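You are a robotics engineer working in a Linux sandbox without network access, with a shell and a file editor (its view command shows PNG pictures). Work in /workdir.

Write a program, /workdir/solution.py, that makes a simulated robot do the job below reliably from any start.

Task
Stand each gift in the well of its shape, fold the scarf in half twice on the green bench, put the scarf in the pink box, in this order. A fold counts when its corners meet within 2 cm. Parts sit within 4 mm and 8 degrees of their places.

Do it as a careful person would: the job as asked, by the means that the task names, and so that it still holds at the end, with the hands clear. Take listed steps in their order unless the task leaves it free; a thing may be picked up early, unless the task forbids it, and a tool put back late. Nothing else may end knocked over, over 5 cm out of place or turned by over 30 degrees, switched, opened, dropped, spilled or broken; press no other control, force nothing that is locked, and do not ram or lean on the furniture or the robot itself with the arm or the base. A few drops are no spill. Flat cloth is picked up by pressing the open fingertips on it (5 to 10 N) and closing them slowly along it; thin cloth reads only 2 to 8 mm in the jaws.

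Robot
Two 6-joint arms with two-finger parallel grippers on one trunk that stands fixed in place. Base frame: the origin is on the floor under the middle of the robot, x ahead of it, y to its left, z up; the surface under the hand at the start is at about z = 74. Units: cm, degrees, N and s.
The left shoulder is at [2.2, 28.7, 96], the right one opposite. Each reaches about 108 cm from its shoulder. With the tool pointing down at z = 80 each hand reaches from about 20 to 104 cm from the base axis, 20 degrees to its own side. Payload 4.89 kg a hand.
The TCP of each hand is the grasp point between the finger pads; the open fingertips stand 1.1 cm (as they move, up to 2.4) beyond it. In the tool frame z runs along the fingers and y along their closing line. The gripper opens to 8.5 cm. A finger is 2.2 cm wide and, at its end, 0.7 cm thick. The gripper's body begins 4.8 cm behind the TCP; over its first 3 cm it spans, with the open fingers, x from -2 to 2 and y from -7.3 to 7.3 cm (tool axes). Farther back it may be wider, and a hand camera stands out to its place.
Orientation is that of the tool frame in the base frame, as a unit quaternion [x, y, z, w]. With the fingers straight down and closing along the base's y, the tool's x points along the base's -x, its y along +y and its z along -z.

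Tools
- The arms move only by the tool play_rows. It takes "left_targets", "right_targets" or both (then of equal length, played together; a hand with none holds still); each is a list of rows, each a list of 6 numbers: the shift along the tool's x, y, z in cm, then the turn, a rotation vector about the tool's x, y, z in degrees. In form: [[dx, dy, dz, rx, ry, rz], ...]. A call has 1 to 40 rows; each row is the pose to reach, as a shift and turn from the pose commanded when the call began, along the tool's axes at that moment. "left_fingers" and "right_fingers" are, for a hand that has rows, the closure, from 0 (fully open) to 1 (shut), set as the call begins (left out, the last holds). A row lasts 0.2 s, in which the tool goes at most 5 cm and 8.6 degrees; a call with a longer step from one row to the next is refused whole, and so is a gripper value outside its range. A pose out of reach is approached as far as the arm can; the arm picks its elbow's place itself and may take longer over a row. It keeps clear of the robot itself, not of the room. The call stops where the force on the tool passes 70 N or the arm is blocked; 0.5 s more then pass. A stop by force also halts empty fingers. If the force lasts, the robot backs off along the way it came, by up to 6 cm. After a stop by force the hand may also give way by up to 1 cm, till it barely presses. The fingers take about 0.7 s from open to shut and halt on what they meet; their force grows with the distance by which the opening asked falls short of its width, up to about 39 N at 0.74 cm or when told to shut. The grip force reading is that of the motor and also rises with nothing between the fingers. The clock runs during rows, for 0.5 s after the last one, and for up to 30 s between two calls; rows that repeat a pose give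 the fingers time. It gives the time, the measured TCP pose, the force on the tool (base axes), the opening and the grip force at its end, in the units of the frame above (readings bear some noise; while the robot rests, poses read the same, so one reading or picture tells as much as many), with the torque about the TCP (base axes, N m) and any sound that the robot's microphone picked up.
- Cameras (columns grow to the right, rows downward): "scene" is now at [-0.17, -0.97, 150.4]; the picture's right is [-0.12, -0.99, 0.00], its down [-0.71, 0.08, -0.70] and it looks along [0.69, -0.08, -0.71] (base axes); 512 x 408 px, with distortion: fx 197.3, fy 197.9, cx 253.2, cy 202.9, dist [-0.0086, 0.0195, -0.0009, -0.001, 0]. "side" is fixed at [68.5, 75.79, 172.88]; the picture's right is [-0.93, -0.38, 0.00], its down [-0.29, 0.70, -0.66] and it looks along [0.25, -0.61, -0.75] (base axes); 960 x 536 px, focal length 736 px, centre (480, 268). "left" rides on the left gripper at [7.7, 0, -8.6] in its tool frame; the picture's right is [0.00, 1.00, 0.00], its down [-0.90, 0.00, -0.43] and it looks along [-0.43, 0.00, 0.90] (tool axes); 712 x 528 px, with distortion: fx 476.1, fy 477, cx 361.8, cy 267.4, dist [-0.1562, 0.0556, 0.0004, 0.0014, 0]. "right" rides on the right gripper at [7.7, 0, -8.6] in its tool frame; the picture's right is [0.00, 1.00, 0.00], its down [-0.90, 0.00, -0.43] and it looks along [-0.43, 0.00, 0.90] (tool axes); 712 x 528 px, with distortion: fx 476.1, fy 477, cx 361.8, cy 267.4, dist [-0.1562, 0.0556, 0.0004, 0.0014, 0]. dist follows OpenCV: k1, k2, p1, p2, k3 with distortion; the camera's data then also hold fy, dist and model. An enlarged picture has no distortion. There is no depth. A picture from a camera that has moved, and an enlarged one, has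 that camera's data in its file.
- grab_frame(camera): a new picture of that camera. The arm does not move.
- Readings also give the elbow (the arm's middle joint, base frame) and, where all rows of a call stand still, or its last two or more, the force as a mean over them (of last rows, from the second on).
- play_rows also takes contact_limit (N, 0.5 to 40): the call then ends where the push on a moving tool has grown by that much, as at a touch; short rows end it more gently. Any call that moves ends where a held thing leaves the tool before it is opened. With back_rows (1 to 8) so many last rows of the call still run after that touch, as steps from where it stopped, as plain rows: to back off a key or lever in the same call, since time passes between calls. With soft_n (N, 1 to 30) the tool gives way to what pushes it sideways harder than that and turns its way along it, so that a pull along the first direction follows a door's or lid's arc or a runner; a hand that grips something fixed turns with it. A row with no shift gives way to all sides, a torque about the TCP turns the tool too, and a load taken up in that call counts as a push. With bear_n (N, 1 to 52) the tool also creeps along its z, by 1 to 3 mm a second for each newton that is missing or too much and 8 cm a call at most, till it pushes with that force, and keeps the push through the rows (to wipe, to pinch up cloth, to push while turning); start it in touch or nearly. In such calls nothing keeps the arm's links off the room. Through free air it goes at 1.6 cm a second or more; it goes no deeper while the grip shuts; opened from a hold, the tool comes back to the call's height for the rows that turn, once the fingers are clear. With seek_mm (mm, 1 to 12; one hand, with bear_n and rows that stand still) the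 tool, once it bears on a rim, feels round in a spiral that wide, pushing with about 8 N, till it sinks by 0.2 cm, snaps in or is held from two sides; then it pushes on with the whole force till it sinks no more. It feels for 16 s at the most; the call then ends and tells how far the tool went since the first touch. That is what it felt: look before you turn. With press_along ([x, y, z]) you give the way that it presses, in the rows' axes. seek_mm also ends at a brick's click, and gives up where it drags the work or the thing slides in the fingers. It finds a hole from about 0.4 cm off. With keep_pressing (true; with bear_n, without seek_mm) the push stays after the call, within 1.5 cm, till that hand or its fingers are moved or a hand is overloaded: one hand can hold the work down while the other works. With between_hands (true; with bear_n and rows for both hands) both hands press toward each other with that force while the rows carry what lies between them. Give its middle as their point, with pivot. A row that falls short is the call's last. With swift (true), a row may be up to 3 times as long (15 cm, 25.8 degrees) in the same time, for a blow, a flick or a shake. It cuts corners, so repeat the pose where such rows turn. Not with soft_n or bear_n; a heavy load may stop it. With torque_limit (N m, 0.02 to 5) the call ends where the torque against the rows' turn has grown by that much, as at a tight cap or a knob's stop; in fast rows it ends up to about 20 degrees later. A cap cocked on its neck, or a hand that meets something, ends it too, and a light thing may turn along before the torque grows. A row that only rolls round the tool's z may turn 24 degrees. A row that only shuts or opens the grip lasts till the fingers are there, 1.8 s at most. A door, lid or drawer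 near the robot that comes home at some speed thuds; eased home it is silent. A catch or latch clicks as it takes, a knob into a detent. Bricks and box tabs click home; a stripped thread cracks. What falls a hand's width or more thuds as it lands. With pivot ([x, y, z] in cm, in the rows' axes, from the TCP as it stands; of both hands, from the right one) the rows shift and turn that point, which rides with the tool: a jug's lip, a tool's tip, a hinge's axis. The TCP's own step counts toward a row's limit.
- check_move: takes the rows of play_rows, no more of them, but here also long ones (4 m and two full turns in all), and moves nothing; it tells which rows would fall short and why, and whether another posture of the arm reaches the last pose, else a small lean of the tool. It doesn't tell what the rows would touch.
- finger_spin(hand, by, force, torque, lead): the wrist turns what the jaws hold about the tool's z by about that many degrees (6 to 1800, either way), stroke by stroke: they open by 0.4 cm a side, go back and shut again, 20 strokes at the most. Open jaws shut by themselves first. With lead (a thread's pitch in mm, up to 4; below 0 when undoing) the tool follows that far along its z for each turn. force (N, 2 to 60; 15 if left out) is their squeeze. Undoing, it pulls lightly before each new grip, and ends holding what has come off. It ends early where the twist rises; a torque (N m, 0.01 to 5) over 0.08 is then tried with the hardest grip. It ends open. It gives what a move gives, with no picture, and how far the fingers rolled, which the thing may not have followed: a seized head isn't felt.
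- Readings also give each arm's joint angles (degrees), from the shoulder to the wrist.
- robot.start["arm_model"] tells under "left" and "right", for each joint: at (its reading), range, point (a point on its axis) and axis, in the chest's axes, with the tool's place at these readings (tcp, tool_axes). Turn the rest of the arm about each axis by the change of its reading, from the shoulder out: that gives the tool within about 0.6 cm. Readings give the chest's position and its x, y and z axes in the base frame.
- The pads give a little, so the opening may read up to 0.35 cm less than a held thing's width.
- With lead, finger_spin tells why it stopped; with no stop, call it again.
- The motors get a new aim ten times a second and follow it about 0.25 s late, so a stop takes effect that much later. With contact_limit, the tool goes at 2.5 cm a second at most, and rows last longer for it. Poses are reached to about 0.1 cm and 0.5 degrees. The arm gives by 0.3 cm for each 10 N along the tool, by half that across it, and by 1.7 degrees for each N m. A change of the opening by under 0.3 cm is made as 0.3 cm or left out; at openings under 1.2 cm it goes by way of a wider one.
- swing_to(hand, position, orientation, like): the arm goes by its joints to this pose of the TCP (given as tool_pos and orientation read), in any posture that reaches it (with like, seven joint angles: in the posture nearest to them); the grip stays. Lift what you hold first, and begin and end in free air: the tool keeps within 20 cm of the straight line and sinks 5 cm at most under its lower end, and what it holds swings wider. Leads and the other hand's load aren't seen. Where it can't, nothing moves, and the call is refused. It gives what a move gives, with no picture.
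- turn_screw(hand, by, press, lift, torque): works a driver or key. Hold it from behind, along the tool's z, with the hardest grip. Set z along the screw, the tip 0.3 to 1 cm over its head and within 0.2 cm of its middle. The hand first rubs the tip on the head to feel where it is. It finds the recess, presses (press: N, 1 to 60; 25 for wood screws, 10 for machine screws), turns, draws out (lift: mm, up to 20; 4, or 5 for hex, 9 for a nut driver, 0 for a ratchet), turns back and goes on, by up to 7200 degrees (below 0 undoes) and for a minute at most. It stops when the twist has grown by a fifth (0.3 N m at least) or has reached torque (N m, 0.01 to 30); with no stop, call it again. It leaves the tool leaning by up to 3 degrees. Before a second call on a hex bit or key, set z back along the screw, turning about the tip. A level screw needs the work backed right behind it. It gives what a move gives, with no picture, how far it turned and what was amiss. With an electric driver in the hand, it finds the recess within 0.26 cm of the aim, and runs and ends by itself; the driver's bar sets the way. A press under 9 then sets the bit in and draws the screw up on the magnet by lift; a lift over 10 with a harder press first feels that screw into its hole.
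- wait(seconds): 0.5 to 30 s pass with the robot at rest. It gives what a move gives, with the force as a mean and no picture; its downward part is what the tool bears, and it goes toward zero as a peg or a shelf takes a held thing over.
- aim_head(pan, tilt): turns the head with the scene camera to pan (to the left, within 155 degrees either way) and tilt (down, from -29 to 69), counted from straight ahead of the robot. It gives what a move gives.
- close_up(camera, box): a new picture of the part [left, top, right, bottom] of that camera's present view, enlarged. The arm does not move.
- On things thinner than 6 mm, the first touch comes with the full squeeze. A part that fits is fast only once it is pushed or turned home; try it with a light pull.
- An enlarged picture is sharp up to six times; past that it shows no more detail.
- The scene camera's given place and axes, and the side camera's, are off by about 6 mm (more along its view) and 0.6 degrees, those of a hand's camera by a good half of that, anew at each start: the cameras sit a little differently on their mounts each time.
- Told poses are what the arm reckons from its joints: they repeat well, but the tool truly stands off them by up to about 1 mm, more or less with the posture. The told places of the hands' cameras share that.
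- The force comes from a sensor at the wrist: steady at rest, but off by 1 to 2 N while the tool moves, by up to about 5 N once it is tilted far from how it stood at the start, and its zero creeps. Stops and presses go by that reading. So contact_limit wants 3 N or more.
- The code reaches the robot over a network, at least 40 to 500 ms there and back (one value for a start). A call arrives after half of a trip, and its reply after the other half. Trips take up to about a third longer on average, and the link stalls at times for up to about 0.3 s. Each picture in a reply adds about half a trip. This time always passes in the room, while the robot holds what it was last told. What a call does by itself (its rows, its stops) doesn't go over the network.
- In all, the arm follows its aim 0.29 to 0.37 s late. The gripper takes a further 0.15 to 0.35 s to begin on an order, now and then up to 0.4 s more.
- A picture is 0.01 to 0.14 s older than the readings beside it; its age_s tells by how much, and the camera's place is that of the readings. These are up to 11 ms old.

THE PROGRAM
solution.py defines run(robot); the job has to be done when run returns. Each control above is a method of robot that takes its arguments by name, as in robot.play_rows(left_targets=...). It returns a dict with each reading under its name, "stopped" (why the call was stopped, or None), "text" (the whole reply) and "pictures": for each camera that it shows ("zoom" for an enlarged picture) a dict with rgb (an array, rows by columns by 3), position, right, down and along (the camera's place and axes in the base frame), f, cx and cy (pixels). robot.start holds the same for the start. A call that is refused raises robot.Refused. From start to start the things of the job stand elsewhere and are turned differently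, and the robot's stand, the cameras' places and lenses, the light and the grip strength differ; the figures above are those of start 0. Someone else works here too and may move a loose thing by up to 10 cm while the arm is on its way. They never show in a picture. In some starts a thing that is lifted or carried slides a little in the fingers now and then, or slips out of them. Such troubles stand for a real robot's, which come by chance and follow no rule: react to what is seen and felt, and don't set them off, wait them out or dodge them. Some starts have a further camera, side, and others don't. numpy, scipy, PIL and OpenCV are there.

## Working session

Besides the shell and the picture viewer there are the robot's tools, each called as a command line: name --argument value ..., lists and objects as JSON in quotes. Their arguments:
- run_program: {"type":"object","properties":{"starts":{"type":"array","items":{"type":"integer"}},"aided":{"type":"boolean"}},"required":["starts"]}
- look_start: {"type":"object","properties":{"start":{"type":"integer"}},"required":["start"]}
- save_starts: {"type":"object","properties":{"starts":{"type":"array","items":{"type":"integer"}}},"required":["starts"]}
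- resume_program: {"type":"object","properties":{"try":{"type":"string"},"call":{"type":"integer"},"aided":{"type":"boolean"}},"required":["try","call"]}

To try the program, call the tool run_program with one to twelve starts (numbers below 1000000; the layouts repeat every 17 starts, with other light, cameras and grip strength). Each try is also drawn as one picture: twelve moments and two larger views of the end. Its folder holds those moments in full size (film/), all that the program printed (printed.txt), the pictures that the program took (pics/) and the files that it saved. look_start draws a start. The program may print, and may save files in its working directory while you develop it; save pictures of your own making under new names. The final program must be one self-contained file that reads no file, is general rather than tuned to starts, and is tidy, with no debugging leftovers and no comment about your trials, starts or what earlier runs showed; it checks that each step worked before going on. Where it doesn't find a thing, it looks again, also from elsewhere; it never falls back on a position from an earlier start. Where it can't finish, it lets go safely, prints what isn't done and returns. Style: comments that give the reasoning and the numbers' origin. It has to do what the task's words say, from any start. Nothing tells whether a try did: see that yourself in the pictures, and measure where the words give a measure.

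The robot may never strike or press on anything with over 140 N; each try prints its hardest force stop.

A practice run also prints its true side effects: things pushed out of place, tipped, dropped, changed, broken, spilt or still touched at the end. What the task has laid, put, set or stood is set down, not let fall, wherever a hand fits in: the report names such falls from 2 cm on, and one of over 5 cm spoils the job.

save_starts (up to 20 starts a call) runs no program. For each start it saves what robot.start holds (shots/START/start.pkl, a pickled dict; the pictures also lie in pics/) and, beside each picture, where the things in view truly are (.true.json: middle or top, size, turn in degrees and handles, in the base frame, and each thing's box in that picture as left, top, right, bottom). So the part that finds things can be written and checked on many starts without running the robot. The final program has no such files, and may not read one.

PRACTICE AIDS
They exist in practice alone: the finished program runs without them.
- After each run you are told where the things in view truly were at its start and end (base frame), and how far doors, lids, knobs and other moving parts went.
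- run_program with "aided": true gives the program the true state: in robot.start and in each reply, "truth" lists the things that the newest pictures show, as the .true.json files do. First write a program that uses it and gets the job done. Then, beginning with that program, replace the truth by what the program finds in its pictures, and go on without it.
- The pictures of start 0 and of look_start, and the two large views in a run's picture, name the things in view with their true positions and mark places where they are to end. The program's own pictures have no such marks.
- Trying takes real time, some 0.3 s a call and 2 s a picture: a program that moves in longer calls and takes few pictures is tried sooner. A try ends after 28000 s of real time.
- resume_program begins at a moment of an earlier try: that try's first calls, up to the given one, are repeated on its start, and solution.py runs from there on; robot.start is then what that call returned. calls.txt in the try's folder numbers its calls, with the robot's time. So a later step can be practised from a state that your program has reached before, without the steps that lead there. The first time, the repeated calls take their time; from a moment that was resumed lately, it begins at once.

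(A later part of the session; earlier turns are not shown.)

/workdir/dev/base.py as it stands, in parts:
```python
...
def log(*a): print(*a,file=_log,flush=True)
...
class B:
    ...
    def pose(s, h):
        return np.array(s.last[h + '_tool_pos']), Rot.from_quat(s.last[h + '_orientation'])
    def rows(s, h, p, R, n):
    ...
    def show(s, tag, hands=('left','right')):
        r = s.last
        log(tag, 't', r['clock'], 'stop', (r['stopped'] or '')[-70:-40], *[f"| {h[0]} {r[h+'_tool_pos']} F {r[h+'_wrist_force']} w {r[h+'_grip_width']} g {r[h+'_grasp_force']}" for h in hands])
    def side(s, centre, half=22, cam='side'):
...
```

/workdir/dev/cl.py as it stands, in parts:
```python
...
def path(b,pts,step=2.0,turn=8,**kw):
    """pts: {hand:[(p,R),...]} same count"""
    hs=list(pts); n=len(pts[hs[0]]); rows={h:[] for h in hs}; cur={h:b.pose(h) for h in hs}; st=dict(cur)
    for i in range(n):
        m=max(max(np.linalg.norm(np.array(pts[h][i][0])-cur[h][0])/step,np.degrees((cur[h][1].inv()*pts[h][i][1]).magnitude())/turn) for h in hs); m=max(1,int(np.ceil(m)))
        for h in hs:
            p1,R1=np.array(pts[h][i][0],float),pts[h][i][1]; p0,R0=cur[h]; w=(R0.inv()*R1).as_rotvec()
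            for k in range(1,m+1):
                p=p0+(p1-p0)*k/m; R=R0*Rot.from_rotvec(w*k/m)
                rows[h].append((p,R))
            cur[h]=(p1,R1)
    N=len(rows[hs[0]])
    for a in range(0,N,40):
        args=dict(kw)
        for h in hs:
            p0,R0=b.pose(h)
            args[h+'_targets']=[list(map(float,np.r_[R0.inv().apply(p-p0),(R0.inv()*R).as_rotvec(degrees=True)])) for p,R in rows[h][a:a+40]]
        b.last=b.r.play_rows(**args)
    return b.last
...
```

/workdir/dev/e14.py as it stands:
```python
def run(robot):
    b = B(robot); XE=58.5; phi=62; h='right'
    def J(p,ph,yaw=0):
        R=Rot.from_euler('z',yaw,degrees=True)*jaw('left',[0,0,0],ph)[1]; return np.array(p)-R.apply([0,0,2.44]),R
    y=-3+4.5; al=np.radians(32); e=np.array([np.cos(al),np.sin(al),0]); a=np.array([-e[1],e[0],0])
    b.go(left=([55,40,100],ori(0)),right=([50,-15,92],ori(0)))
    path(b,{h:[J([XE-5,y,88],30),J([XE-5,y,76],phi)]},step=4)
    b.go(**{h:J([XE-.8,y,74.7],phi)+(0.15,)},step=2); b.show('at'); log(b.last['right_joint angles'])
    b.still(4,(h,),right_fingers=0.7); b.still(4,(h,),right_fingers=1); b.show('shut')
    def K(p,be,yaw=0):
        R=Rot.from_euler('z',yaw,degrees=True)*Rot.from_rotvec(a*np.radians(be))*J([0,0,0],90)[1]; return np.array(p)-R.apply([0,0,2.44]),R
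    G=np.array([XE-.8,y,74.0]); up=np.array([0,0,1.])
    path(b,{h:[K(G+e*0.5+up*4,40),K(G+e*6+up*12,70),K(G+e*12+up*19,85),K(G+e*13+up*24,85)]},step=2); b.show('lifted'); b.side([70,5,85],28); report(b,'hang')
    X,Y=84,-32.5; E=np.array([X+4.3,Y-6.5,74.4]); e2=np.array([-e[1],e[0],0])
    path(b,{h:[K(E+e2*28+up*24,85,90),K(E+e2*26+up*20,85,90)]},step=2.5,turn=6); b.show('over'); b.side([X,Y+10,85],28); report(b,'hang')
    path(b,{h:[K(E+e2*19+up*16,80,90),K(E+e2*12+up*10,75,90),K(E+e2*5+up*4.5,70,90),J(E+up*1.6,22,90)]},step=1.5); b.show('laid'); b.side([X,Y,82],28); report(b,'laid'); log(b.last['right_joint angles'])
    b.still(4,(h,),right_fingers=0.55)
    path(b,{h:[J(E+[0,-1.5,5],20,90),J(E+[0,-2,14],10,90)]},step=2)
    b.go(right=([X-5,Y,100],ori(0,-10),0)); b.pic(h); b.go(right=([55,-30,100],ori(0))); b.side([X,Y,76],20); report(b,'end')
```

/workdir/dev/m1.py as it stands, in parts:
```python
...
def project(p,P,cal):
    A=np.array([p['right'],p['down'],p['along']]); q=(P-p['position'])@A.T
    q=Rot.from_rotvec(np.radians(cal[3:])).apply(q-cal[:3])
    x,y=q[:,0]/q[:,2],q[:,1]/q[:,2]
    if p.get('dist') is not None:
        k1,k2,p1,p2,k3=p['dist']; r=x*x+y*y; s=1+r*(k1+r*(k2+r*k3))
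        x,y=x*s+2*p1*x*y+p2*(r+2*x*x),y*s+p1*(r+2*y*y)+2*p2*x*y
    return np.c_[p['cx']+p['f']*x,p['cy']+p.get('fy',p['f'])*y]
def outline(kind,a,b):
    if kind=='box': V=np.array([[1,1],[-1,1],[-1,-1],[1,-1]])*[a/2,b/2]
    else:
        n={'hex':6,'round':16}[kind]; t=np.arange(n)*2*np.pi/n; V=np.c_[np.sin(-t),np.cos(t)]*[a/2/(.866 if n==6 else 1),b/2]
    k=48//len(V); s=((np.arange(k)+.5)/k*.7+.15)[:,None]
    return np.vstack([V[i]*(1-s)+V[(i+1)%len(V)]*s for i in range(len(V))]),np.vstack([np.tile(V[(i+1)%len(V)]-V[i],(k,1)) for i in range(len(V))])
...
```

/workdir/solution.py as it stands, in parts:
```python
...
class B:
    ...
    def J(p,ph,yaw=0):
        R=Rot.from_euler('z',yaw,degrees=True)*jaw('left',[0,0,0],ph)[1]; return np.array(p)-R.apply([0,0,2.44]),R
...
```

View /workdir/v/a.png

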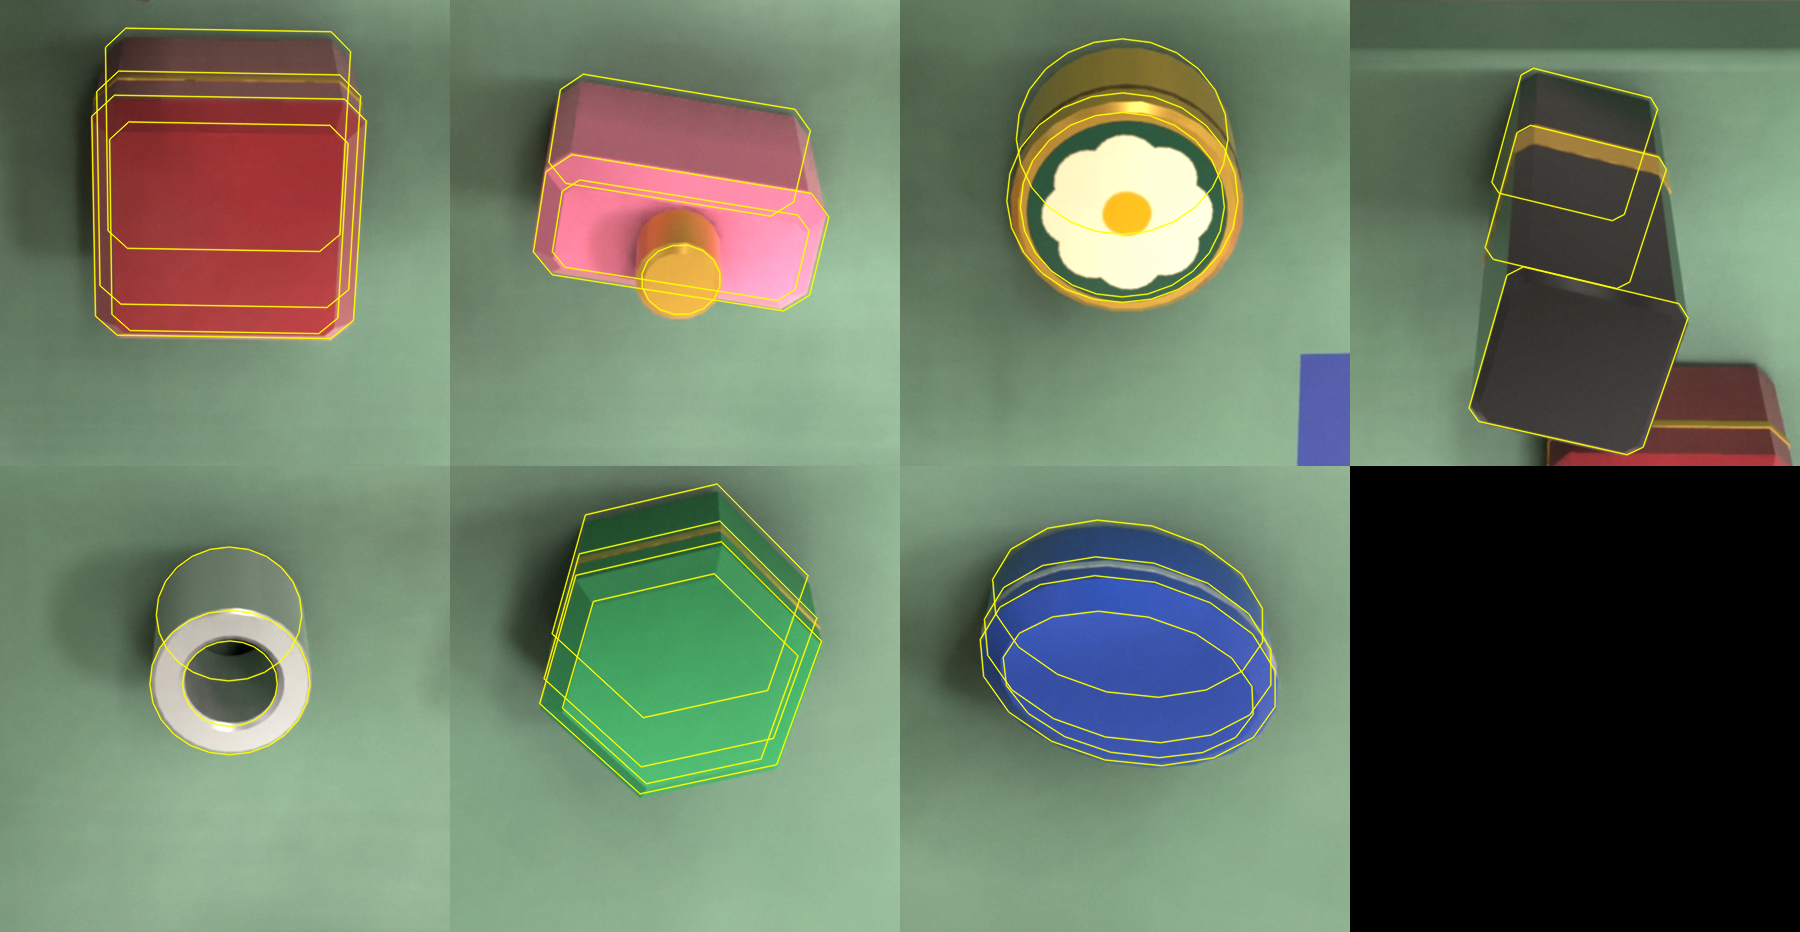

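```bash
cd /workdir; df -h . | tail -1; mkdir -p src; cat > src/a_core.py <<'E'
import itertools

import cv2
import numpy as np
from scipy.optimize import least_squares
from scipy.spatial.transform import Rotation

# Lengths are in cm, angles in degrees and forces in N, in the robot's base frame.

UP = np.array([0.0, 0.0, 1.0])
SIDE = {"left": 1, "right": -1}
FULL_OPENING = 8.5


class Trouble(Exception):
    """A step did not work out."""


def turn(axis, angle):
    return Rotation.from_euler(axis, angle, degrees=True)


def heading(angle):
    return turn("z", angle).apply([1.0, 0.0, 0.0])


def wrap(angle, period=360.0):
    return (angle + period / 2) % period - period / 2


class Pose:
    """A place and an orientation; a * b is b, given in a's axes, in the frame that holds a."""

    def __init__(self, p=(0, 0, 0), r=None):
        self.p = np.array(p, float)
        self.r = Rotation.identity() if r is None else r

    def __mul__(self, other):
        return Pose(self.apply(other.p), self.r * other.r)

    def __add__(self, shift):
        return Pose(self.p + shift, self.r)

    def apply(self, points):
        return self.p + self.r.apply(points)

    def inv(self):
        return Pose(-self.r.inv().apply(self.p), self.r.inv())

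    def at_height(self, z):
        return Pose([self.p[0], self.p[1], z], self.r)

    @property
    def yaw(self):
        x = self.r.apply([1, 0, 0])
        return np.degrees(np.arctan2(x[1], x[0]))

    @property
    def tilt(self):
        return np.degrees(np.arccos(np.clip(self.r.apply(UP)[2], -1, 1)))


# ---------------------------------------------------------------- the hands

def fingers_down(yaw=0.0, lean=0.0):
    """At yaw 0 the jaws close along y and the camera is on the robot's side; lean tips the fingers away from it."""
    return turn("z", yaw) * turn("y", -lean) * Rotation.from_quat([0, 1, 0, 0])


def tip_length(opening):
    """How far the fingertips stand beyond the TCP; measured by touching the bench at these openings."""
    return np.interp(opening, [0, 1.7, 3.0, 4.3, 6.4, 8.5], [2.44, 2.42, 2.37, 2.22, 1.8, 1.1])


def tips_at(point, rotation, opening=0.0):
    """The TCP pose that puts the middle between the fingertips at this point."""
    return Pose(np.asarray(point, float) - rotation.apply(UP) * tip_length(opening), rotation)


def camera_at(point, yaw=0.0, slant=0.0):
    """The TCP pose that puts the hand's camera at this point, looking `slant` ahead of straight down."""
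    rotation = fingers_down(yaw, slant - 25.5)      # on its mount the camera slants by 25.5 degrees
    return Pose(np.asarray(point, float) - rotation.apply([7.7, 0, -8.6]), rotation)


class Arms:
    """Moves the hands along straight lines between poses and keeps the newest readings."""

    def __init__(self, robot):
        self.robot = robot
        self.now = robot.start

    def pose(self, hand):
        return Pose(self.now[hand + "_tool_pos"], Rotation.from_quat(self.now[hand + "_orientation"]))

    def opening(self, hand):
        return self.now[hand + "_grip_width"]

    def rows(self, hand, poses):
        back = self.pose(hand).inv()
        steps = [back * pose for pose in poses]
        return [[float(v) for v in (*s.p, *s.r.as_rotvec(degrees=True))] for s in steps]

    def move(self, paths, step=4.5, swing=8.0, opening=None, **options):
        """Takes each hand through its list of poses, at `step` cm and `swing` degrees a row at most.

        A pose given twice is a short halt, which keeps the lagging arm from cutting that corner.
        Returns why the move was stopped, or None.
        """
        last = {hand: self.pose(hand) for hand in paths}
        poses = {hand: [] for hand in paths}
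        for goals in zip(*paths.values()):
            legs = {hand: last[hand].inv() * goal for hand, goal in zip(paths, goals)}
            count = max(max(np.linalg.norm(leg.p) / step, np.degrees(leg.r.magnitude()) / swing) for leg in legs.values())
            count = max(1, int(np.ceil(count)))
            for hand, leg in legs.items():
                for share in np.arange(1, count + 1) / count:
                    poses[hand].append(last[hand] * Pose(leg.p * share, Rotation.from_rotvec(leg.r.as_rotvec() * share)))
                last[hand] = poses[hand][-1]
        if opening is not None:
            options.update({hand + "_fingers": float(np.clip(1 - opening / FULL_OPENING, 0, 1)) for hand in paths})
        for first in range(0, len(poses[hand]), 40):            # a call takes 40 rows
            targets = {hand + "_targets": self.rows(hand, poses[hand][first:first + 40]) for hand in paths}
            self.now = self.robot.play_rows(**targets, **options)
            if self.now["stopped"]:
                break
        return self.now["stopped"]

    def go(self, paths, **options):
        """A move through free air: nothing may stop it, and it has to arrive."""
        stopped = self.move(paths, **options)
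        if stopped:
            raise Trouble("a move was stopped: " + stopped)
        for hand, path in paths.items():
            if np.linalg.norm(self.pose(hand).p - path[-1].p) > 2.0:
                raise Trouble(f"the {hand} hand did not get to {np.round(path[-1].p)}")

    def settle(self, hand, goal):
        """Poses are reached to 1 mm but told to 0.1 mm, so what is left over can be taken out."""
        for _ in range(3):
            left_over = self.pose(hand).inv() * goal
            if np.linalg.norm(left_over.p) < 0.035 and np.degrees(left_over.r.magnitude()) < 0.5:
                return
            self.go({hand: [goal, goal]})

    def set_jaws(self, hands, opening):
        self.move({hand: [self.pose(hand)] for hand in hands}, opening=opening)

    def touch(self, hand, depth):
        """Goes down slowly by `depth` at most, till the tool meets something."""
        if not self.move({hand: [self.pose(hand) + -depth * UP]}, step=0.3, contact_limit=3.5):
            raise Trouble(f"the {hand} hand met no surface")

    def reaches(self, hand, poses):
        answer = self.robot.check_move(**{hand + "_targets": self.rows(hand, poses)})
        return "every row is in reach" in answer["text"]


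# ---------------------------------------------------------------- pictures

class View:
    """A picture with its camera. `mount` is how the camera sits off its told place: shift and turn in its own axes."""

    def __init__(self, picture, mount=np.zeros(6)):
        self.picture = picture
        told = np.array([picture["right"], picture["down"], picture["along"]], float)
        self.origin = np.array(picture["position"], float) + mount[:3] @ told
        self.axes = Rotation.from_rotvec(mount[3:], degrees=True).as_matrix() @ told
        self.focal = np.array([picture["f"], picture.get("fy") or picture["f"]])
        self.centre = np.array([picture["cx"], picture["cy"]])
        self.lens = np.zeros(5) if picture.get("dist") is None else np.array(picture["dist"], float)
        self.size = np.array(picture["rgb"].shape[1::-1])
        self._tones = None

    @property
    def tones(self):
        """Log colours: in them shade, exposure and a colour cast are mere offsets."""
        if self._tones is None:
            self._tones = np.log(cv2.GaussianBlur(self.picture["rgb"].astype(np.float32), (0, 0), 0.8) + 8)
        return self._tones

    def project(self, points):
        local = (np.asarray(points) - self.origin) @ self.axes.T
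        x, y = np.moveaxis(np.clip(local[..., :2] / np.maximum(local[..., 2:], 0.1), -3, 3), -1, 0)
        k1, k2, p1, p2, k3 = self.lens
        rr = x * x + y * y
        scale = 1 + rr * (k1 + rr * (k2 + rr * k3))
        bent = [x * scale + 2 * p1 * x * y + p2 * (rr + 2 * x * x), y * scale + p1 * (rr + 2 * y * y) + 2 * p2 * x * y]
        return self.centre + self.focal * np.stack(bent, -1)

    def shows(self, pixels, margin=3):
        return ((pixels > margin) & (pixels < self.size - 1 - margin)).all(-1)


def sample(image, pixels):
    """The image's values at these (column, row) places, in an array of their shape."""
    flat = pixels.reshape(-1, 2).astype(np.float32)
    count, width = len(flat), 1024                              # remap wants a 2-D list of places
    grid = np.resize(flat, (-(-count // width), width, 2))
    values = cv2.remap(image, grid, None, cv2.INTER_LINEAR, borderMode=cv2.BORDER_REPLICATE)
    return values.reshape((-1,) + image.shape[2:])[:count].reshape(pixels.shape[:-1] + image.shape[2:])


def plan_grid(centre, half, pitch):
    """Points of a level plane round `centre`: x grows with the row, y with the column."""
    xs, ys = (np.arange(-round(h / pitch), round(h / pitch) + 1) * pitch for h in half)
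    return np.stack(np.meshgrid(xs, ys, [0.0], indexing="ij"), -1)[:, :, 0] + centre


def across(view, points, outward):
    """Pixels of edge points, and the picture's direction across each edge. `outward` leads off the edge in space."""
    pixels = view.project(points)
    return pixels, unit(view.project(points + 0.01 * outward) - pixels)


def unit(vectors):
    return vectors / np.maximum(np.linalg.norm(vectors, axis=-1, keepdims=True), 1e-9)


def edge_normals(view, points, along):
    """Pixels of points on edges that run `along`, and the unit normals to these edges in the picture."""
    pixels = view.project(points)
    tangent = unit(view.project(points + 0.01 * along) - pixels)
    return pixels, tangent[..., ::-1] * [1, -1]


def strongest_step(view, pixels, normals, reach, strength):
    """Looks `reach` pixels either way along each normal for the strongest step in tone.

    Returns where it is, to a fraction of a pixel, and how strong; `strength` rates the changes in tone.
    """
    offsets = np.arange(-reach - 1.5, reach + 1.6, 0.5)
    tones = sample(view.tones, pixels[:, None] + normals[:, None] * offsets[:, None])
    steps = strength(tones[:, 4:] - tones[:, :-4])
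    best, each = steps[:, 1:-1].argmax(1) + 1, np.arange(len(pixels))
    before, peak, after = steps[each, best - 1], steps[each, best], steps[each, best + 1]
    offset = offsets[best + 2] + 0.25 * np.clip((before - after) / np.minimum(before - 2 * peak + after, -1e-6), -1, 1)
    return pixels + normals * offset[:, None], peak * view.shows(pixels, reach + 2)


# ---------------------------------------------------------------- shapes

def rectangle(x, y, bevel=0.0):
    """Outlines run anticlockwise, seen from above."""
    half = np.array([[x / 2, y / 2 - bevel], [x / 2 - bevel, y / 2], [bevel - x / 2, y / 2], [-x / 2, y / 2 - bevel]])
    corners = np.vstack([half, -half])
    return corners if bevel else corners[::2]


def oval(x, y, sides=16):
    angles = np.arange(sides) * 2 * np.pi / sides
    return np.c_[-np.sin(angles) * x / 2, np.cos(angles) * y / 2]


def along_outline(outline, z, pitch):
    """Points about `pitch` apart on a level outline, and its direction at each."""
    points, directions = [], []
    for a, b in zip(outline, np.roll(outline, -1, 0)):
        count = max(1, int(np.linalg.norm(b - a) / pitch))
        points += [[*(a + (b - a) * share), z] for share in (np.arange(count) + 0.5) / count]
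        directions += [[*unit(b - a), 0.0]] * count
    return np.array(points), np.array(directions)
E
cat > src/b_box.py <<'E'


# ---------------------------------------------------------------- the pink box
# Its frame stands on the bench under its middle, with y along its length, away from the wells.
# All sizes were measured in pictures from several sides.

BOX_SIZE = (24.5, 36.7)
BOX_RIM, BOX_FLOOR, INSERT_TOP, WELL_FLOOR = 3.0, 0.4, 2.2, 0.8     # heights over the bench
INSERT_EDGE = -6.0                                                  # the insert fills the box up to this y
COMPARTMENT = np.array([0.0, 6.0, BOX_FLOOR])                       # middle of the rest, 24 cm square
WELLS = {   # middle and rim; each rim stands 1.2 mm off its gift
    "locket box": ((-8.7, -9.36), oval(3.04, 4.44)),
    "scarf ring": ((-2.9, -9.36), oval(2.44, 2.44)),
    "pill box": ((2.9, -9.36), oval(3.44, 3.44)),
    "ring box": ((8.7, -9.36), rectangle(3.84, 3.84)),
    "brooch box": ((-5.8, -14.76), oval(4.27, 4.27, 6)),
    "lipstick case": ((0.0, -14.76), rectangle(2.34, 2.34)),
    "scent bottle": ((5.8, -14.76), rectangle(2.04, 4.04)),
}
BENCH_GREEN, BOX_PINK, INSERT_CREAM, WELL_SHADE = (80, 110, 85), (210, 170, 170), (190, 178, 155), (125, 116, 100)


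def brightness_and_tint(tones):
    """Tints count double: unlike brightness, they do not change in the shade of an arm."""
    mean = tones.mean(-1, keepdims=True)
    return (0.5 * mean + 2.0 * (tones - mean)).astype(np.float32)


def box_drawing(pitch):
    """The box from above, with a strip of bench round it."""
    grid = plan_grid(np.zeros(3), np.array(BOX_SIZE) / 2 + 2.5, pitch)
    drawing = np.full(grid.shape, BENCH_GREEN, np.uint8)

    def paint(outline, colour):
        corners = (outline - grid[0, 0, :2])[:, ::-1] / pitch
        cv2.fillPoly(drawing, [np.int32(corners * 16)], colour, cv2.LINE_AA, 4)

    paint(rectangle(*BOX_SIZE), BOX_PINK)
    paint(rectangle(23.8, 12.0) + [0, INSERT_EDGE - 6.0], INSERT_CREAM)
    for middle, rim in WELLS.values():
        paint(rim + middle, WELL_SHADE)
    return brightness_and_tint(np.log(drawing + 8.0))


def match_box(view, middle, half, pitch, yaws):
    """Slides and turns the drawing over the picture. Returns the best pose and its correlation."""
    drawing = box_drawing(pitch)
    tones = brightness_and_tint(view.tones)
    level = plan_grid(np.zeros(3), np.add(half, np.array(drawing.shape[:2]) * pitch / 2), pitch)
    best = (-1.0, None)
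    for yaw in yaws:
        grid = turn("z", yaw).apply(level.reshape(-1, 3)).reshape(level.shape) + middle
        scores = cv2.matchTemplate(sample(tones, view.project(grid + INSERT_TOP * UP)), drawing, cv2.TM_CCOEFF_NORMED)
        _, score, _, (column, row) = cv2.minMaxLoc(scores)
        if score > best[0]:
            best = (score, Pose(grid[row + len(drawing) // 2, column + drawing.shape[1] // 2], turn("z", yaw)))
    return best[1], best[0]


def fit_wells(pictures, box, mount, names, calibrate=False):
    """Lays the rims of these wells on the pictures' edges.

    With `calibrate` the camera's mount is fitted as well, which takes views from several sides.
    Returns the box, the mount and the share of the rims that was found in its place.
    """
    rims = [along_outline(WELLS[name][1] + WELLS[name][0], INSERT_TOP, 0.3) for name in names]
    points, along = (np.vstack(part) for part in zip(*rims))

    def unpack(x):
        return Pose(box.p + [x[0], x[1], 0], turn("z", x[2]) * box.r), x[3:] if calibrate else mount

    def misses(x):
        pose, guess = unpack(x)
        off = [((View(picture, guess).project(pose.apply(points)) - found) * normals).sum(1)[clear]
               for picture, (found, normals, clear) in zip(pictures, edges)]
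        return np.concatenate(off + [x * 0.5])      # a weak pull to the told values fixes what no view shows

    x = np.r_[0.0, 0.0, 0.0, mount if calibrate else []]
    for reach in (0.7, 0.45, 0.25, 0.12, 0.08):
        pose, guess = unpack(x)
        edges = []
        for view in (View(picture, guess) for picture in pictures):
            pixels, normals = edge_normals(view, pose.apply(points), pose.r.apply(along))
            scale = view.focal[0] / np.linalg.norm(pose.apply(points).mean(0) - view.origin)
            # Seen from above these normals point into the well, which is darker than the insert's top.
            found, step = strongest_step(view, pixels, normals, max(2, round(reach * scale)), lambda d: -d.mean(-1))
            edges.append((found, normals, step > 0.025))
        fit = least_squares(misses, x, loss="cauchy", f_scale=max(0.5, 4 * reach))
        x = fit.x
    return (*unpack(x), (np.abs(fit.fun[:-len(x)]) < 1.2).sum() / (len(points) * len(pictures)))
E
cat > dev/t1.py <<'E'
exec(open('src/a_core.py').read()+open('src/b_box.py').read())
import pickle,json,glob,time
for s in range(17):
    st=pickle.load(open(f'shots/{s}/start.pkl','rb')); t0=time.time()
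    T=json.load(open(glob.glob(f'shots/{s}/pics/*scene.true.json')[0]))['things']; tp=[t['top'] for t in T if t['name']=='pink box' and 'top' in t][0]
    b,sc=match_box(View(st['pictures']['scene']),[85,-10,74],(45,45),1.0,range(0,360,8))
    print(s,np.round(b.p-np.array(tp)+[0,6,.4],1),round(b.yaw),round(sc,2),round(time.time()-t0,2))
pics=[pickle.load(open(f'runs/002_start0/ins{i}.pkl','rb'))['pic'] for i in range(5)]
b,sc=match_box(View(pics[0]),[84,-20,74],(6,6),.4,range(-12,13,2)); print(b.p,b.yaw,sc)
t0=time.time();b,m,q=fit_wells(pics,b,np.zeros(6),list(WELLS),True); print(b.p,b.yaw,m,q,time.time()-t0)
for p in pics:
    b2,m,q=fit_wells([p],b+[.3,.3,0],m,list(WELLS)); print(b2.p,b2.yaw,q)
E
python3 dev/t1.py
```

```text
/dev/vda        252G  1.8G   80G   3% /
0 [ 0.  -0.5 -0. ] 0 0.73 0.15
1 [ 2.   0.5 -0. ] 0 0.83 0.14
2 [ 1.   1.5 -0. ] 0 0.84 0.15
3 [-2.   1.5 -0. ] 0 0.83 0.13
4 [ 1.  -0.5 -0. ] 0 0.82 0.15
5 [ 1.  -1.5 -0. ] 0 0.82 0.14
6 [ 1.  -0.5 -0. ] 0 0.68 0.14
7 [ 0.  -0.5 -0. ] 0 0.69 0.14
8 [ 2.  -0.5 -0. ] 0 0.79 0.13
9 [ 2.  -0.5 -0. ] 0 0.82 0.14
10 [ 1.   0.5 -0. ] 0 0.61 0.14
11 [ 2.  -0.5 -0. ] 0 0.79 0.13
12 [ 0.  -0.5 -0. ] 0 0.75 0.15
13 [ 0.  -0.5 -0. ] 0 0.83 0.13
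14 [ 0.  -0.5 -0. ] 0 0.74 0.14
15 [ 2.   1.5 -0. ] 0 0.79 0.13
16 [ 0.   0.5 -0. ] 0 0.79 0.14
[ 83.6 -18.4  74. ] 0.0 0.4980044960975647
[ 83.90941552 -18.50704831  74.        ] 0.24618791085652658 [-0.13304693  0.14540792  0.29355067  0.16222541  0.10138677  0.24718688] 0.9889830508474576 0.1964735984802246
[ 83.90003807 -18.52338686  74.        ] 0.2278135387086467 0.9957627118644068
[ 83.92624073 -18.50934662  74.        ] 0.2170968029075337 0.9957627118644068
[ 83.87798378 -18.49161316  74.        ] 0.3074156188667832 0.9703389830508474
[ 83.91079789 -18.4938982   74.        ] 0.2807018244074513 1.0
[ 83.92484751 -18.51508294  74.        ] 0.2334019144250385 0.9915254237288136
```

```bash
cd /workdir; cat > dev/hook.py <<'E'


# ======================= development only
import pickle as _pk, builtins as _b
_log=open('log.txt','w')
def log(*a): _b.print(*a,file=_log,flush=True)
np.set_printoptions(precision=2,suppress=True,linewidth=200)
class Rec:
    def __init__(s,robot): s.r=robot; s.start=robot.start; s.Refused=robot.Refused; s.n=0; s.truth={t['name']:t for t in robot.start.get('truth',[]) if 'top' not in t}; s.last=robot.start; s.tag=''; s.k=0
    def __getattr__(s,name):
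        f=getattr(s.r,name)
        def g(**kw):
            rep=f(**kw); s.n+=1
            if 'right_tool_pos' in rep and name!='check_move':
                s.last=rep
                if rep['stopped'] and 'as much as was asked' not in rep['stopped']: log('   STOP call',s.n,rep['clock'],rep['stopped'])
                x=[l for l in rep['text'].split('\n') if 'sound' in l or 'hear' in l or 'thud' in l]
                if x: log('   SOUND',s.n,x)
            if rep.get('pictures'):
                s.seen={t['name']:t for t in rep.get('truth',[]) if 'top' not in t}; s.truth.update(s.seen)
                p=dict(list(rep['pictures'].values())[0]); p['rgb']=cv2.imencode('.png',p['rgb'][...,::-1])[1]
                import sys; fr=sys._getframe(1); chain=[]
                while fr and len(chain)<4: chain.append(fr.f_code.co_name); fr=fr.f_back
                job=getattr(s,'job',None)
                _pk.dump({'pic':p,'truth':rep.get('truth'),'call':s.n,'tag':s.tag,'chain':chain,'last':{k:v for k,v in s.last.items() if k not in('pictures','truth','arm_model')},
                          'mount':getattr(job,'mount',None),'bench':getattr(job,'bench',None)},open('p%03d.pkl'%s.k,'wb')); s.k+=1
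            return rep
        return g
E
cat > src/c_gifts.py <<'E'


# ---------------------------------------------------------------- the gifts

class Gift:
    """A prism with bevelled ends. Its frame is in the middle of its foot, turned as it stands in its well."""

    def __init__(self, name, outline, size, body, height, bevel, grips, grip_height):
        self.name, self.height, self.grips, self.grip_height = name, height, grips, grip_height
        levels = [(0.1, 0.0), (0.0, 0.15), (0.0, body - bevel), (bevel, body)]
        self.rings = np.array([[[x, y, z] for x, y in outline(*np.subtract(size, 2 * inset))] for inset, z in levels])
        self.hull = np.vstack([along_outline(outline(*size), z, 0.4)[0] for z in (0.0, body / 2, body)] + [[[0, 0, height]]])


ANY_WAY = range(0, 180, 15)
GIFTS = [   # grips: (width, the directions in which the jaws may close on it)
    Gift("ring box", lambda x, y: rectangle(x, y, 0.3), (3.6, 3.6), 3.0, 3.0, 0.25, [(3.6, (0, 90))], 1.65),
    Gift("pill box", oval, (3.2, 3.2), 2.4, 2.4, 0.15, [(3.2, ANY_WAY)], 1.65),
    Gift("scarf ring", oval, (2.2, 2.2), 2.4, 2.4, 0.05, [(2.2, ANY_WAY)], 1.65),
    Gift("locket box", oval, (2.8, 4.2), 2.6, 2.6, 0.35, [(2.8, (0,)), (4.2, (90,))], 1.65),
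    Gift("brooch box", lambda x, y: oval(x, y, 6), (4.0, 4.0), 2.7, 2.7, 0.3, [(3.46, (0, 60, 120))], 1.65),
    Gift("scent bottle", lambda x, y: rectangle(x, y, 0.3), (1.8, 3.8), 3.25, 4.3, 0.25, [(1.8, (0,)), (3.8, (90,))], 1.65),
    Gift("lipstick case", lambda x, y: rectangle(x, y, 0.15), (2.1, 2.1), 6.4, 6.4, 0.1, [(2.1, (0, 90))], 3.3),
]


def hand_clearance(pose, opening, points):
    """The least distance from the gripper to these points."""
    local = pose.inv().apply(points)
    behind = tip_length(opening) - local[:, 2]
    half_x = np.interp(behind, [0, 3.5, 5, 7.2, 9], [1.1, 1.2, 1.5, 2.0, 3.8])
    half_y = opening / 2 + np.interp(behind, [0, 1.3, 3.7, 5.5, 9], [0.8, 1.0, 2.2, 3.2, 3.4])
    gaps = np.c_[np.abs(local[:, 0]) - half_x, np.abs(local[:, 1]) - half_y, -behind]
    return np.linalg.norm(np.maximum(gaps, 0), axis=1).min()
E
cat > dev/g1.py <<'E'

def true_pose(t):
    c=np.array(t['centre']); return Pose([c[0],c[1],t['foot_top_z'][0]],turn('z',t['yaw']+90))
class Job:
    def __init__(s,robot):
        s.robot=robot; s.arms=Arms(robot); s.mount=np.zeros(6); s.bench=74.0; robot.job=s
    def look(s,tag=''):
        s.robot.tag=tag; return View(s.robot.grab_frame(camera='right')['pictures']['right'],s.mount)
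    def survey(s):
        A=s.arms
        box,sc=match_box(View(s.robot.start['pictures']['scene']),[85,-10,74],(45,45),1.0,range(0,360,8))
        A.go({'left':[Pose([50,45,103],fingers_down())],'right':[camera_at(box.apply([-8,-6,38]),0,8)]*2})
        v=s.look('box'); box,sc=match_box(v,box.p,(6,6),.4,np.arange(-12,13,2)+box.yaw); log('box',box.p,box.yaw,sc)
        pics=[v.picture]
        spot=box.apply(COMPARTMENT+[-5,0,0])
        A.go({'right':[tips_at(spot+6*UP,fingers_down(),8.5),tips_at(spot+1.5*UP,fingers_down(),8.5)]}); A.touch('right',3.5)
        s.bench=A.pose('right').p[2]-tip_length(8.5)-BOX_FLOOR; log('bench',s.bench,A.now['right_wrist_force']); box=box.at_height(s.bench)
        A.go({'right':[A.pose('right')+8*UP]})
        for yaw,at in ((90,[-1,-15.5,0]),(0,[-5,-12,0]),(-90,[-4,-8.5,0])):
            A.go({'right':[Pose(box.apply(np.add(at,[0,0,15])),fingers_down(yaw))]*2}); pics.append(s.look('cal').picture)
        s.box,s.mount,q=fit_wells(pics,box,s.mount,list(WELLS),True); log('cal',s.box.p,s.box.yaw,s.mount,q)
        for at in ([-14,-22,38],[-20,10,38]):
            A.go({'right':[camera_at(s.box.apply(at),0,0)]*2}); s.look('survey')
    def obstacles(s,but):
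        P=[s.box.apply(along_outline(rectangle(*BOX_SIZE)-0,BOX_RIM,.5)[0]),s.box.apply(along_outline(rectangle(24,36.2),BOX_RIM,.5)[0])]
        return np.vstack(P+[s.at[g.name].apply(g.hull) for g in GIFTS if g is not but and g.name in s.at])
    def well(s,g): return s.box*Pose([*WELLS[g.name][0],WELL_FLOOR])
    def hold(s,g,at,width,way,lean):
        yaw=wrap(at.yaw+way-90,180)
        return tips_at(at.p+(g.grip_height+1.1*np.sin(np.radians(lean)))*UP,fingers_down(yaw,lean),width)
    def plan(s,g):
        ob=s.obstacles(g); out=[]
        for k,(width,ways) in enumerate(g.grips):
            for lean in (0,16):
                def opts(at,spare): 
                    o=[(h,hand_clearance(h,width+spare,ob)) for h in (s.hold(g,at,width,w,lean) for w in ways)]
                    return sorted(o,key=lambda e:-min(e[1],.8)+abs(wrap(e[0].yaw-180))/1000)
                pick=opts(s.at[g.name],1.4)[0]
                for put in opts(s.well(g),.8)[:3]: out.append((min(pick[1],put[1]+.3,.6)-.35*k-lean*.005,width,lean,pick[0],put[0],pick[1],put[1]))
        for o in sorted(out,key=lambda o:-o[0]):
            if s.arms.reaches('right',[o[4]+[2,0,6]]): return o
    def transfer(s,g):
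        A=s.arms; R=s.robot; H='right'
        for _ in range(3):
            o=s.plan(g); hover=o[3].at_height(s.bench+7.6+2.3)
            high=max(A.pose(H).p[2],hover.p[2])
            A.go({H:[A.pose(H).at_height(high),hover,hover,hover]},opening=o[1]+1.4)
            s.look('hover '+g.name); old=s.at[g.name]; s.at.update({n:true_pose(t) for n,t in R.seen.items() if n in WELLS})
            if np.linalg.norm(old.p-s.at[g.name].p)<1 and g.name in R.seen: break
            log('MOVED',g.name,old.p,s.at[g.name].p,g.name in R.seen)
            if g.name not in R.seen:
                A.go({H:[camera_at(old.p+38*UP)]*2}); s.look('refind'); s.at.update({n:true_pose(t) for n,t in R.seen.items() if n in WELLS})
        _,width,lean,pick,put,c1,c2=s.plan(g); log(g.name,'t',A.now['clock'],'w',width,'lean',lean,'yaws',round(wrap(pick.yaw-180)),round(wrap(put.yaw-180)),'clear',round(c1,2),round(c2,2))
        A.go({H:[pick.at_height(hover.p[2])]*2})
        st=A.move({H:[pick]},step=1,contact_limit=6)
        if st: log('  stopped going down',A.pose(H).p-pick.p)
        A.settle(H,pick); log('  off',A.pose(H).p-pick.p)
        A.set_jaws([H],width-1.2); log('  grip',A.opening(H),A.now['right_grasp_force'],A.now['right_wrist_force'],A.pose(H).p-pick.p)
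        def inhand(tag):
            v=s.look(tag+' '+g.name); t=R.seen.get(g.name)
            if t: log('  ',tag,'centre in hand',A.pose(H).inv().apply(t['centre']),'tilt',t['tilt'],'yaw',round(wrap(t['yaw']-A.pose(H).yaw,180)),'w',A.opening(H))
            return v
        inhand('gripped')
        ob=s.obstacles(g); a,b=pick.p[:2],put.p[:2]; t=np.clip((ob[:,:2]-a)@(b-a)/((b-a)@(b-a)),0,1); d=np.linalg.norm(ob[:,:2]-a-t[:,None]*(b-a),axis=1)
        top=max(ob[d<5.5,2].max(),s.bench+3)+.9; up=pick+(top-s.bench)*UP; over=put+(top-s.well(g).p[2])*UP
        if A.move({H:[up,up,up,over,over]},step=3): s.look('lost '+g.name); return False
        v=inhand('over'); free=[n for n in WELLS if n not in s.done]
        b2,_,q=fit_wells([v.picture],s.box,s.mount,free); log('   box',b2.p-s.box.p,round(b2.yaw-s.box.yaw,2),round(q,2))
        above=put+1.9*UP
        if A.move({H:[above,above]},step=1): s.look('lost '+g.name); return False
        A.settle(H,above); log('   off',A.pose(H).p-above.p)
        st=A.move({H:[put+-.3*UP]},step=.2,contact_limit=4); log('   in',bool(st),A.pose(H).p-put.p,A.now['right_wrist_force'])
        inhand('in')
        A.set_jaws([H],width+.8)
        A.go({H:[A.pose(H)+1.5*UP,put.at_height(s.bench+10.5)]},step=2); s.look('placed '+g.name); t=R.seen.get(g.name)
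        if t: s.at[g.name]=true_pose(t); log('   placed',s.at[g.name].p-s.well(g).p,t['yaw'],t['tilt'])
        s.done.append(g.name); return True
def run(robot):
    R=Rec(robot); J=Job(R); J.survey(); J.at={n:true_pose(t) for n,t in R.truth.items() if n in WELLS}; J.done=[]
    for g in GIFTS:
        try:
            if not J.transfer(g):
                log('LOST',R.seen.get(g.name)); A=J.arms; A.go({'right':[A.pose('right').at_height(95)]},opening=8.5); J.look('after loss'); log(R.seen.get(g.name))
        except Trouble as e: log('TROUBLE',e); J.arms.move({'right':[J.arms.pose('right').at_height(95)]},opening=8.5)
    J.arms.go({'right':[camera_at(J.box.apply([-8,-12,30]),0,10)]*2},opening=8.5); J.look('final'); log('end',J.arms.now['clock'])
E
cat src/a_core.py src/b_box.py src/c_gifts.py dev/hook.py dev/g1.py > solution.py
```

```text
(no output)
```

run_program --starts '[0,6]' --aided true

```text
start 0: the program ran to its end; ended at 248 s after 157 calls; force stops 0; side effects: none; picture: runs/019_start0/film.png
truly, at the start (base frame, cm): ring box middle [64.5, -3.8, 75.5], turned -91.0 degrees; scent bottle middle [64.9, -12.4, 76.2], turned -100.0 degrees; pill box middle [63.1, 3.1, 75.2], turned -67.0 degrees; lipstick case middle [59.0, -5.2, 77.2], turned -105.0 degrees; scarf ring middle [64.1, -19.3, 75.2], turned -83.0 degrees; brooch box middle [61.7, -44.4, 75.4], turned 164.0 degrees; locket box middle [78.8, -44.8, 75.3], turned -104.0 degrees; scarf middle [84.3, 24.1, 74.1], its own corners [[65.8, 41.1, 74.0], [66.8, 5.9, 74.0], [102.8, 6.8, 74.0], [101.8, 42.3, 74.0]], 100% lying open; green bench top [92.7, -12.5, 74.0], turned -90.0 degrees; pink box top [84.0, -12.5, 74.4], turned -90.0 degrees; pink box middle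 [84.0, -18.5, 75.5], turned -90.0 degrees
truly, at the end (base frame, cm): ring box middle [92.7, -27.8, 76.7], turned -90.0 degrees; scent bottle middle [89.8, -33.4, 77.3], turned -90.0 degrees; pill box middle [87.0, -27.8, 76.4], turned -60.0 degrees; lipstick case middle [83.9, -33.2, 78.4], turned -90.0 degrees; scarf ring middle [81.0, -27.8, 76.4], turned -90.0 degrees; brooch box middle [78.2, -33.1, 76.5], turned -90.0 degrees; locket box middle [75.3, -27.9, 76.5], turned -89.0 degrees; scarf middle [84.3, 24.1, 74.1], its own corners [[65.8, 41.1, 74.0], [66.8, 5.9, 74.0], [102.8, 6.8, 74.0], [101.8, 42.3, 74.0]], 100% lying open; green bench top [92.7, -12.5, 74.0], turned -90.0 degrees; pink box top [84.0, -12.5, 74.4], turned -90.0 degrees; pink box middle [84.0, -18.5, 75.5], turned -90.0 degrees; sealed silk carton middle [117.5, -21.0, 79.5], turned -92.0 degrees; sealed novelty carton middle [118.0, -47.0, 81.0], turned -85.0 degrees; folded teal t-shirt middle [78.6, 67.9, 79.2], turned -91.0 degrees; folded teal t-shirt middle [79.4, 67.3, 77.1], turned -89.0 degrees
truly, parts that move: ink pad lid turns from 0 (shut) to 175 (open) degrees: -0 at the start, -0 to -0 on the way, -0 at the end

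start 6: the program crashed; ended at 3 s after 1 calls; force stops 0; side effects: none; picture: runs/019_start6/film.png
truly, at the start (base frame, cm): ring box middle [65.3, -10.7, 75.5], turned 174.0 degrees; scent bottle middle [70.2, -31.9, 76.2], turned -101.0 degrees; pill box middle [67.3, 0.8, 75.2], turned -22.0 degrees; lipstick case middle [85.9, -52.0, 77.2], turned -56.0 degrees; scarf ring middle [71.1, -17.8, 75.2], turned -174.0 degrees; brooch box middle [69.2, -24.6, 75.4], turned -159.0 degrees; locket box middle [71.6, -12.8, 75.3], turned 158.0 degrees; scarf middle [90.9, 19.1, 74.1], its own corners [[72.3, 35.9, 74.0], [73.5, 0.8, 74.0], [109.5, 2.0, 74.0], [108.3, 37.4, 74.0]], 100% lying open; green bench top [97.7, -17.5, 74.0], turned -90.0 degrees; pink box top [89.0, -17.5, 74.4], turned -90.0 degrees; pink box middle [89.0, -23.5, 75.5], turned -90.0 degrees
truly, at the end (base frame, cm): ring box middle [65.3, -10.7, 75.5], turned 174.0 degrees; scent bottle middle [70.2, -31.9, 76.2], turned -101.0 degrees; pill box middle [67.3, 0.8, 75.2], turned -22.0 degrees; lipstick case middle [85.9, -52.0, 77.2], turned -56.0 degrees; scarf ring middle [71.1, -17.8, 75.2], turned -174.0 degrees; brooch box middle [69.2, -24.6, 75.4], turned -159.0 degrees; locket box middle [71.6, -12.8, 75.3], turned 158.0 degrees; scarf middle [90.9, 19.1, 74.1], its own corners [[72.3, 35.9, 74.0], [73.5, 0.8, 74.0], [109.5, 2.0, 74.0], [108.3, 37.4, 74.0]], 100% lying open; green bench top [97.7, -17.5, 74.0], turned -90.0 degrees; pink box top [89.0, -17.5, 74.4], turned -90.0 degrees; pink box middle [89.0, -23.5, 75.5], turned -90.0 degrees; sealed silk carton middle [122.5, -26.0, 79.5], turned -92.0 degrees
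Traceback (most recent call last):
  File "solution.py", line 493, in run
    R=Rec(robot); J=Job(R); J.survey(); J.at={n:true_pose(t) for n,t in R.truth.items() if n in WELLS}; J.done=[]
                            ~~~~~~~~^^
  File "solution.py", line 426, in survey
    A.go({'left':[Pose([50,45,103],fingers_down())],'right':[camera_at(box.apply([-8,-6,38]),0,8)]*2})
    ~~~~^^^^^^^^^^^^^^^^^^^^^^^^^^^^^^^^^^^^^^^^^^^^^^^^^^^^^^^^^^^^^^^^^^^^^^^^^^^^^^^^^^^^^^^^^^^^^^
  File "solution.py", line 136, in go
    raise Trouble(f"the {hand} hand did not get to {np.round(path[-1].p)}")
<run_path>.Trouble: the right hand did not get to [ 87. -30. 101.]
```

```bash
cd /workdir; cat runs/019_start0/log.txt; cat runs/019_start6/log.txt
```

```text
box [ 83.57 -18.21  74.  ] 2.0 0.5875612497329712
bench 73.98 [-0.2, 0.4, 1.2]
cal [ 83.99 -18.5   73.98] -0.11483122103174301 [-0.16  0.15  0.32  0.15  0.08 -0.12] 0.9819915254237288
ring box t 32.0 w 3.6 lean 0 yaws -1 0 clear 1.96 2.19
  off [ 0.02 -0.01 -0.  ]
  grip 3.59 38.3 [-0.1, 0.4, 0.9] [0.01 0.   0.04]
   gripped centre in hand [ 0.01 -0.    2.49] tilt 1 yaw -89 w 3.59
   over centre in hand [-0.02  0.06  2.44] tilt 1 yaw -90 w 3.59
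   box [ 0.01 -0.03  0.  ] -0.02 0.48
   off [ 0.02 -0.05  0.06]
   in True [0.02 0.04 0.45] [0.1, 0.4, 0.8]
   in centre in hand [-0.    0.03  2.48] tilt 1 yaw -90 w 3.59
   placed [0.03 0.07 0.42] -90.0 0
pill box t 63.6 w 3.2 lean 0 yaws -7 0 clear 2.93 2.88
  off [-0.07  0.02 -0.07]
  grip 3.2 39.4 [0.2, 0.3, 0.3] [-0.06  0.03 -0.04]
   gripped centre in hand [-0.05 -0.    2.76] tilt 0 yaw -60 w 3.2
   over centre in hand [-0.02  0.06  2.76] tilt 1 yaw -61 w 3.2
   box [-0.   -0.01  0.  ] 0.04 0.61
   off [-0.  0.  0.]
   in True [-0.   -0.01  0.38] [0.4, 0.5, 0.7]
   in centre in hand [-0.12  0.09  2.76] tilt 0 yaw -60 w 3.2
   placed [0.13 0.06 0.42] -60.0 0
scarf ring t 93.1 w 2.2 lean 0 yaws 7 0 clear 1.94 3.23
  off [-0.01  0.01  0.02]
  grip 2.22 38.9 [0.1, 0.1, 0.2] [-0.02  0.01  0.01]
   gripped centre in hand [-0.02 -0.01  2.86] tilt 0 yaw 90 w 2.22
   over centre in hand [-0.01  0.08  2.86] tilt 0 yaw 89 w 2.22
   box [-0.   -0.03  0.  ] 0.01 0.74
   off [0.07 0.02 0.09]
   in True [-0.03  0.02  0.42] [0.4, 0.2, 0.6]
   in centre in hand [0.04 0.04 2.85] tilt 0 yaw -90 w 2.22
   placed [-0.07  0.05  0.42] -90.0 0
locket box t 122.3 w 2.8 lean 0 yaws 76 90 clear 6.12 0.63
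  off [-0.01  0.02  0.06]
  grip 2.81 38.7 [0.3, -0.1, 0.3] [-0.01  0.02  0.08]
   gripped centre in hand [ 0.01 -0.01  2.81] tilt 0 yaw 0 w 2.81
   over centre in hand [-0.01 -0.01  2.72] tilt 1 yaw 1 w 2.81
   box [-0.   -0.04  0.  ] 0.0 0.63
   off [ 0.02 -0.07 -0.01]
   in True [ 0.01 -0.05  0.49] [0.4, 0.1, 1.3]
   in centre in hand [ 0.01 -0.04  2.8 ] tilt 1 yaw 1 w 2.81
   placed [ 0.03 -0.06  0.42] -89.0 0
brooch box t 155.4 w 3.46 lean 0 yaws -16 90 clear 9.35 2.18
  off [-0.06  0.   -0.01]
  grip 3.47 38.3 [-0.3, 0.0, 0.3] [-0.06  0.    0.01]
   gripped centre in hand [-0.06  0.01  2.58] tilt 0 yaw 0 w 3.47
   over centre in hand [-0.15  0.01  2.62] tilt 0 yaw 0 w 3.47
   box [-0.   -0.02  0.  ] 0.02 0.83
   off [-0.   -0.    0.02]
   in True [ 0.02 -0.01  0.39] [0.2, -0.1, 1.4]
   in centre in hand [-0.15 -0.02  2.54] tilt 0 yaw 0 w 3.47
   placed [0.04 0.15 0.42] -90.0 0
scent bottle t 185.2 w 1.8 lean 0 yaws 80 90 clear 4.01 2.23
  off [ 0.04  0.05 -0.06]
  grip 1.79 38.3 [-0.1, 0.1, 0.0] [0.05 0.08 0.06]
   gripped centre in hand [0.19 0.01 1.93] tilt 0 yaw 0 w 1.79
   over centre in hand [ 0.11 -0.04  1.96] tilt 0 yaw 0 w 1.79
   box [-0.02  0.02  0.  ] 0.06 0.68
   off [-0.01 -0.01 -0.01]
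   in True [0.01 0.02 0.48] [0.3, 0.0, 0.8]
   in centre in hand [ 0.05 -0.03  1.93] tilt 0 yaw 0 w 1.79
   placed [ 0.04 -0.13  0.42] -90.0 0
lipstick case t 215.1 w 2.1 lean 0 yaws -15 0 clear 11.06 1.57
  off [ 0.08 -0.02 -0.05]
  grip 2.07 39.3 [0.0, -0.2, 0.4] [ 0.07 -0.02 -0.03]
   gripped centre in hand [0.06 0.01 2.47] tilt 0 yaw -89 w 2.07
   over centre in hand [0.08 0.07 2.47] tilt 1 yaw -90 w 2.07
   box [ 0.05 -0.01  0.  ] -0.06 0.57
   off [0.02 0.03 0.04]
   in True [0.02 0.04 0.37] [0.7, 0.1, 0.8]
   in centre in hand [0.09 0.01 2.45] tilt 1 yaw -90 w 2.07
   placed [-0.06  0.06  0.42] -90.0 0
end 247.1
```

```bash
cd /workdir; sed -i 's/= 3.0, 0.4, 2.2, 0.8 /= 3.0, 0.4, 2.2, 1.2 /' src/b_box.py; sed -i 's/, 1\.65)/, 1.3)/' src/c_gifts.py; python3 - <<'E'
s=open('dev/g1.py').read()
s=s.replace("""    def survey(s):""","""    def vantage(s,point,height,yaw=0,slant=0):
        for sl in range(slant,50,8):
            p=camera_at(point+height*UP-heading(yaw)*height*np.tan(np.radians(sl)),yaw,sl)
            if s.arms.reaches('right',[p]): return p
        raise Trouble('no vantage')
    def survey(s):""")
s=s.replace("[camera_at(box.apply([-8,-6,38]),0,8)]*2","[s.vantage(box.apply([-3,-6,0]),36,0,8)]*2")
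s=s.replace("[camera_at(s.box.apply(at),0,0)]*2","[s.vantage(s.box.apply(at),38)]*2").replace("([-14,-22,38],[-20,10,38])","([-13,-22,0],[-18,10,0])")
s=s.replace("[camera_at(old.p+38*UP)]*2","[s.vantage(old.p,38)]*2").replace("[camera_at(J.box.apply([-8,-12,30]),0,10)]*2","[J.vantage(J.box.apply([-2,-12,0]),26,0,10)]*2")
s=s.replace("        inhand('in')\n","").replace("; log('  off',A.pose(H).p-pick.p)","").replace("; log('   off',A.pose(H).p-above.p)","").replace("put+1.9*UP","put+1.5*UP")
open('dev/g1.py','w').write(s)
E
cat src/a_core.py src/b_box.py src/c_gifts.py dev/hook.py dev/g1.py > solution.py
```

```text
(no output)
```

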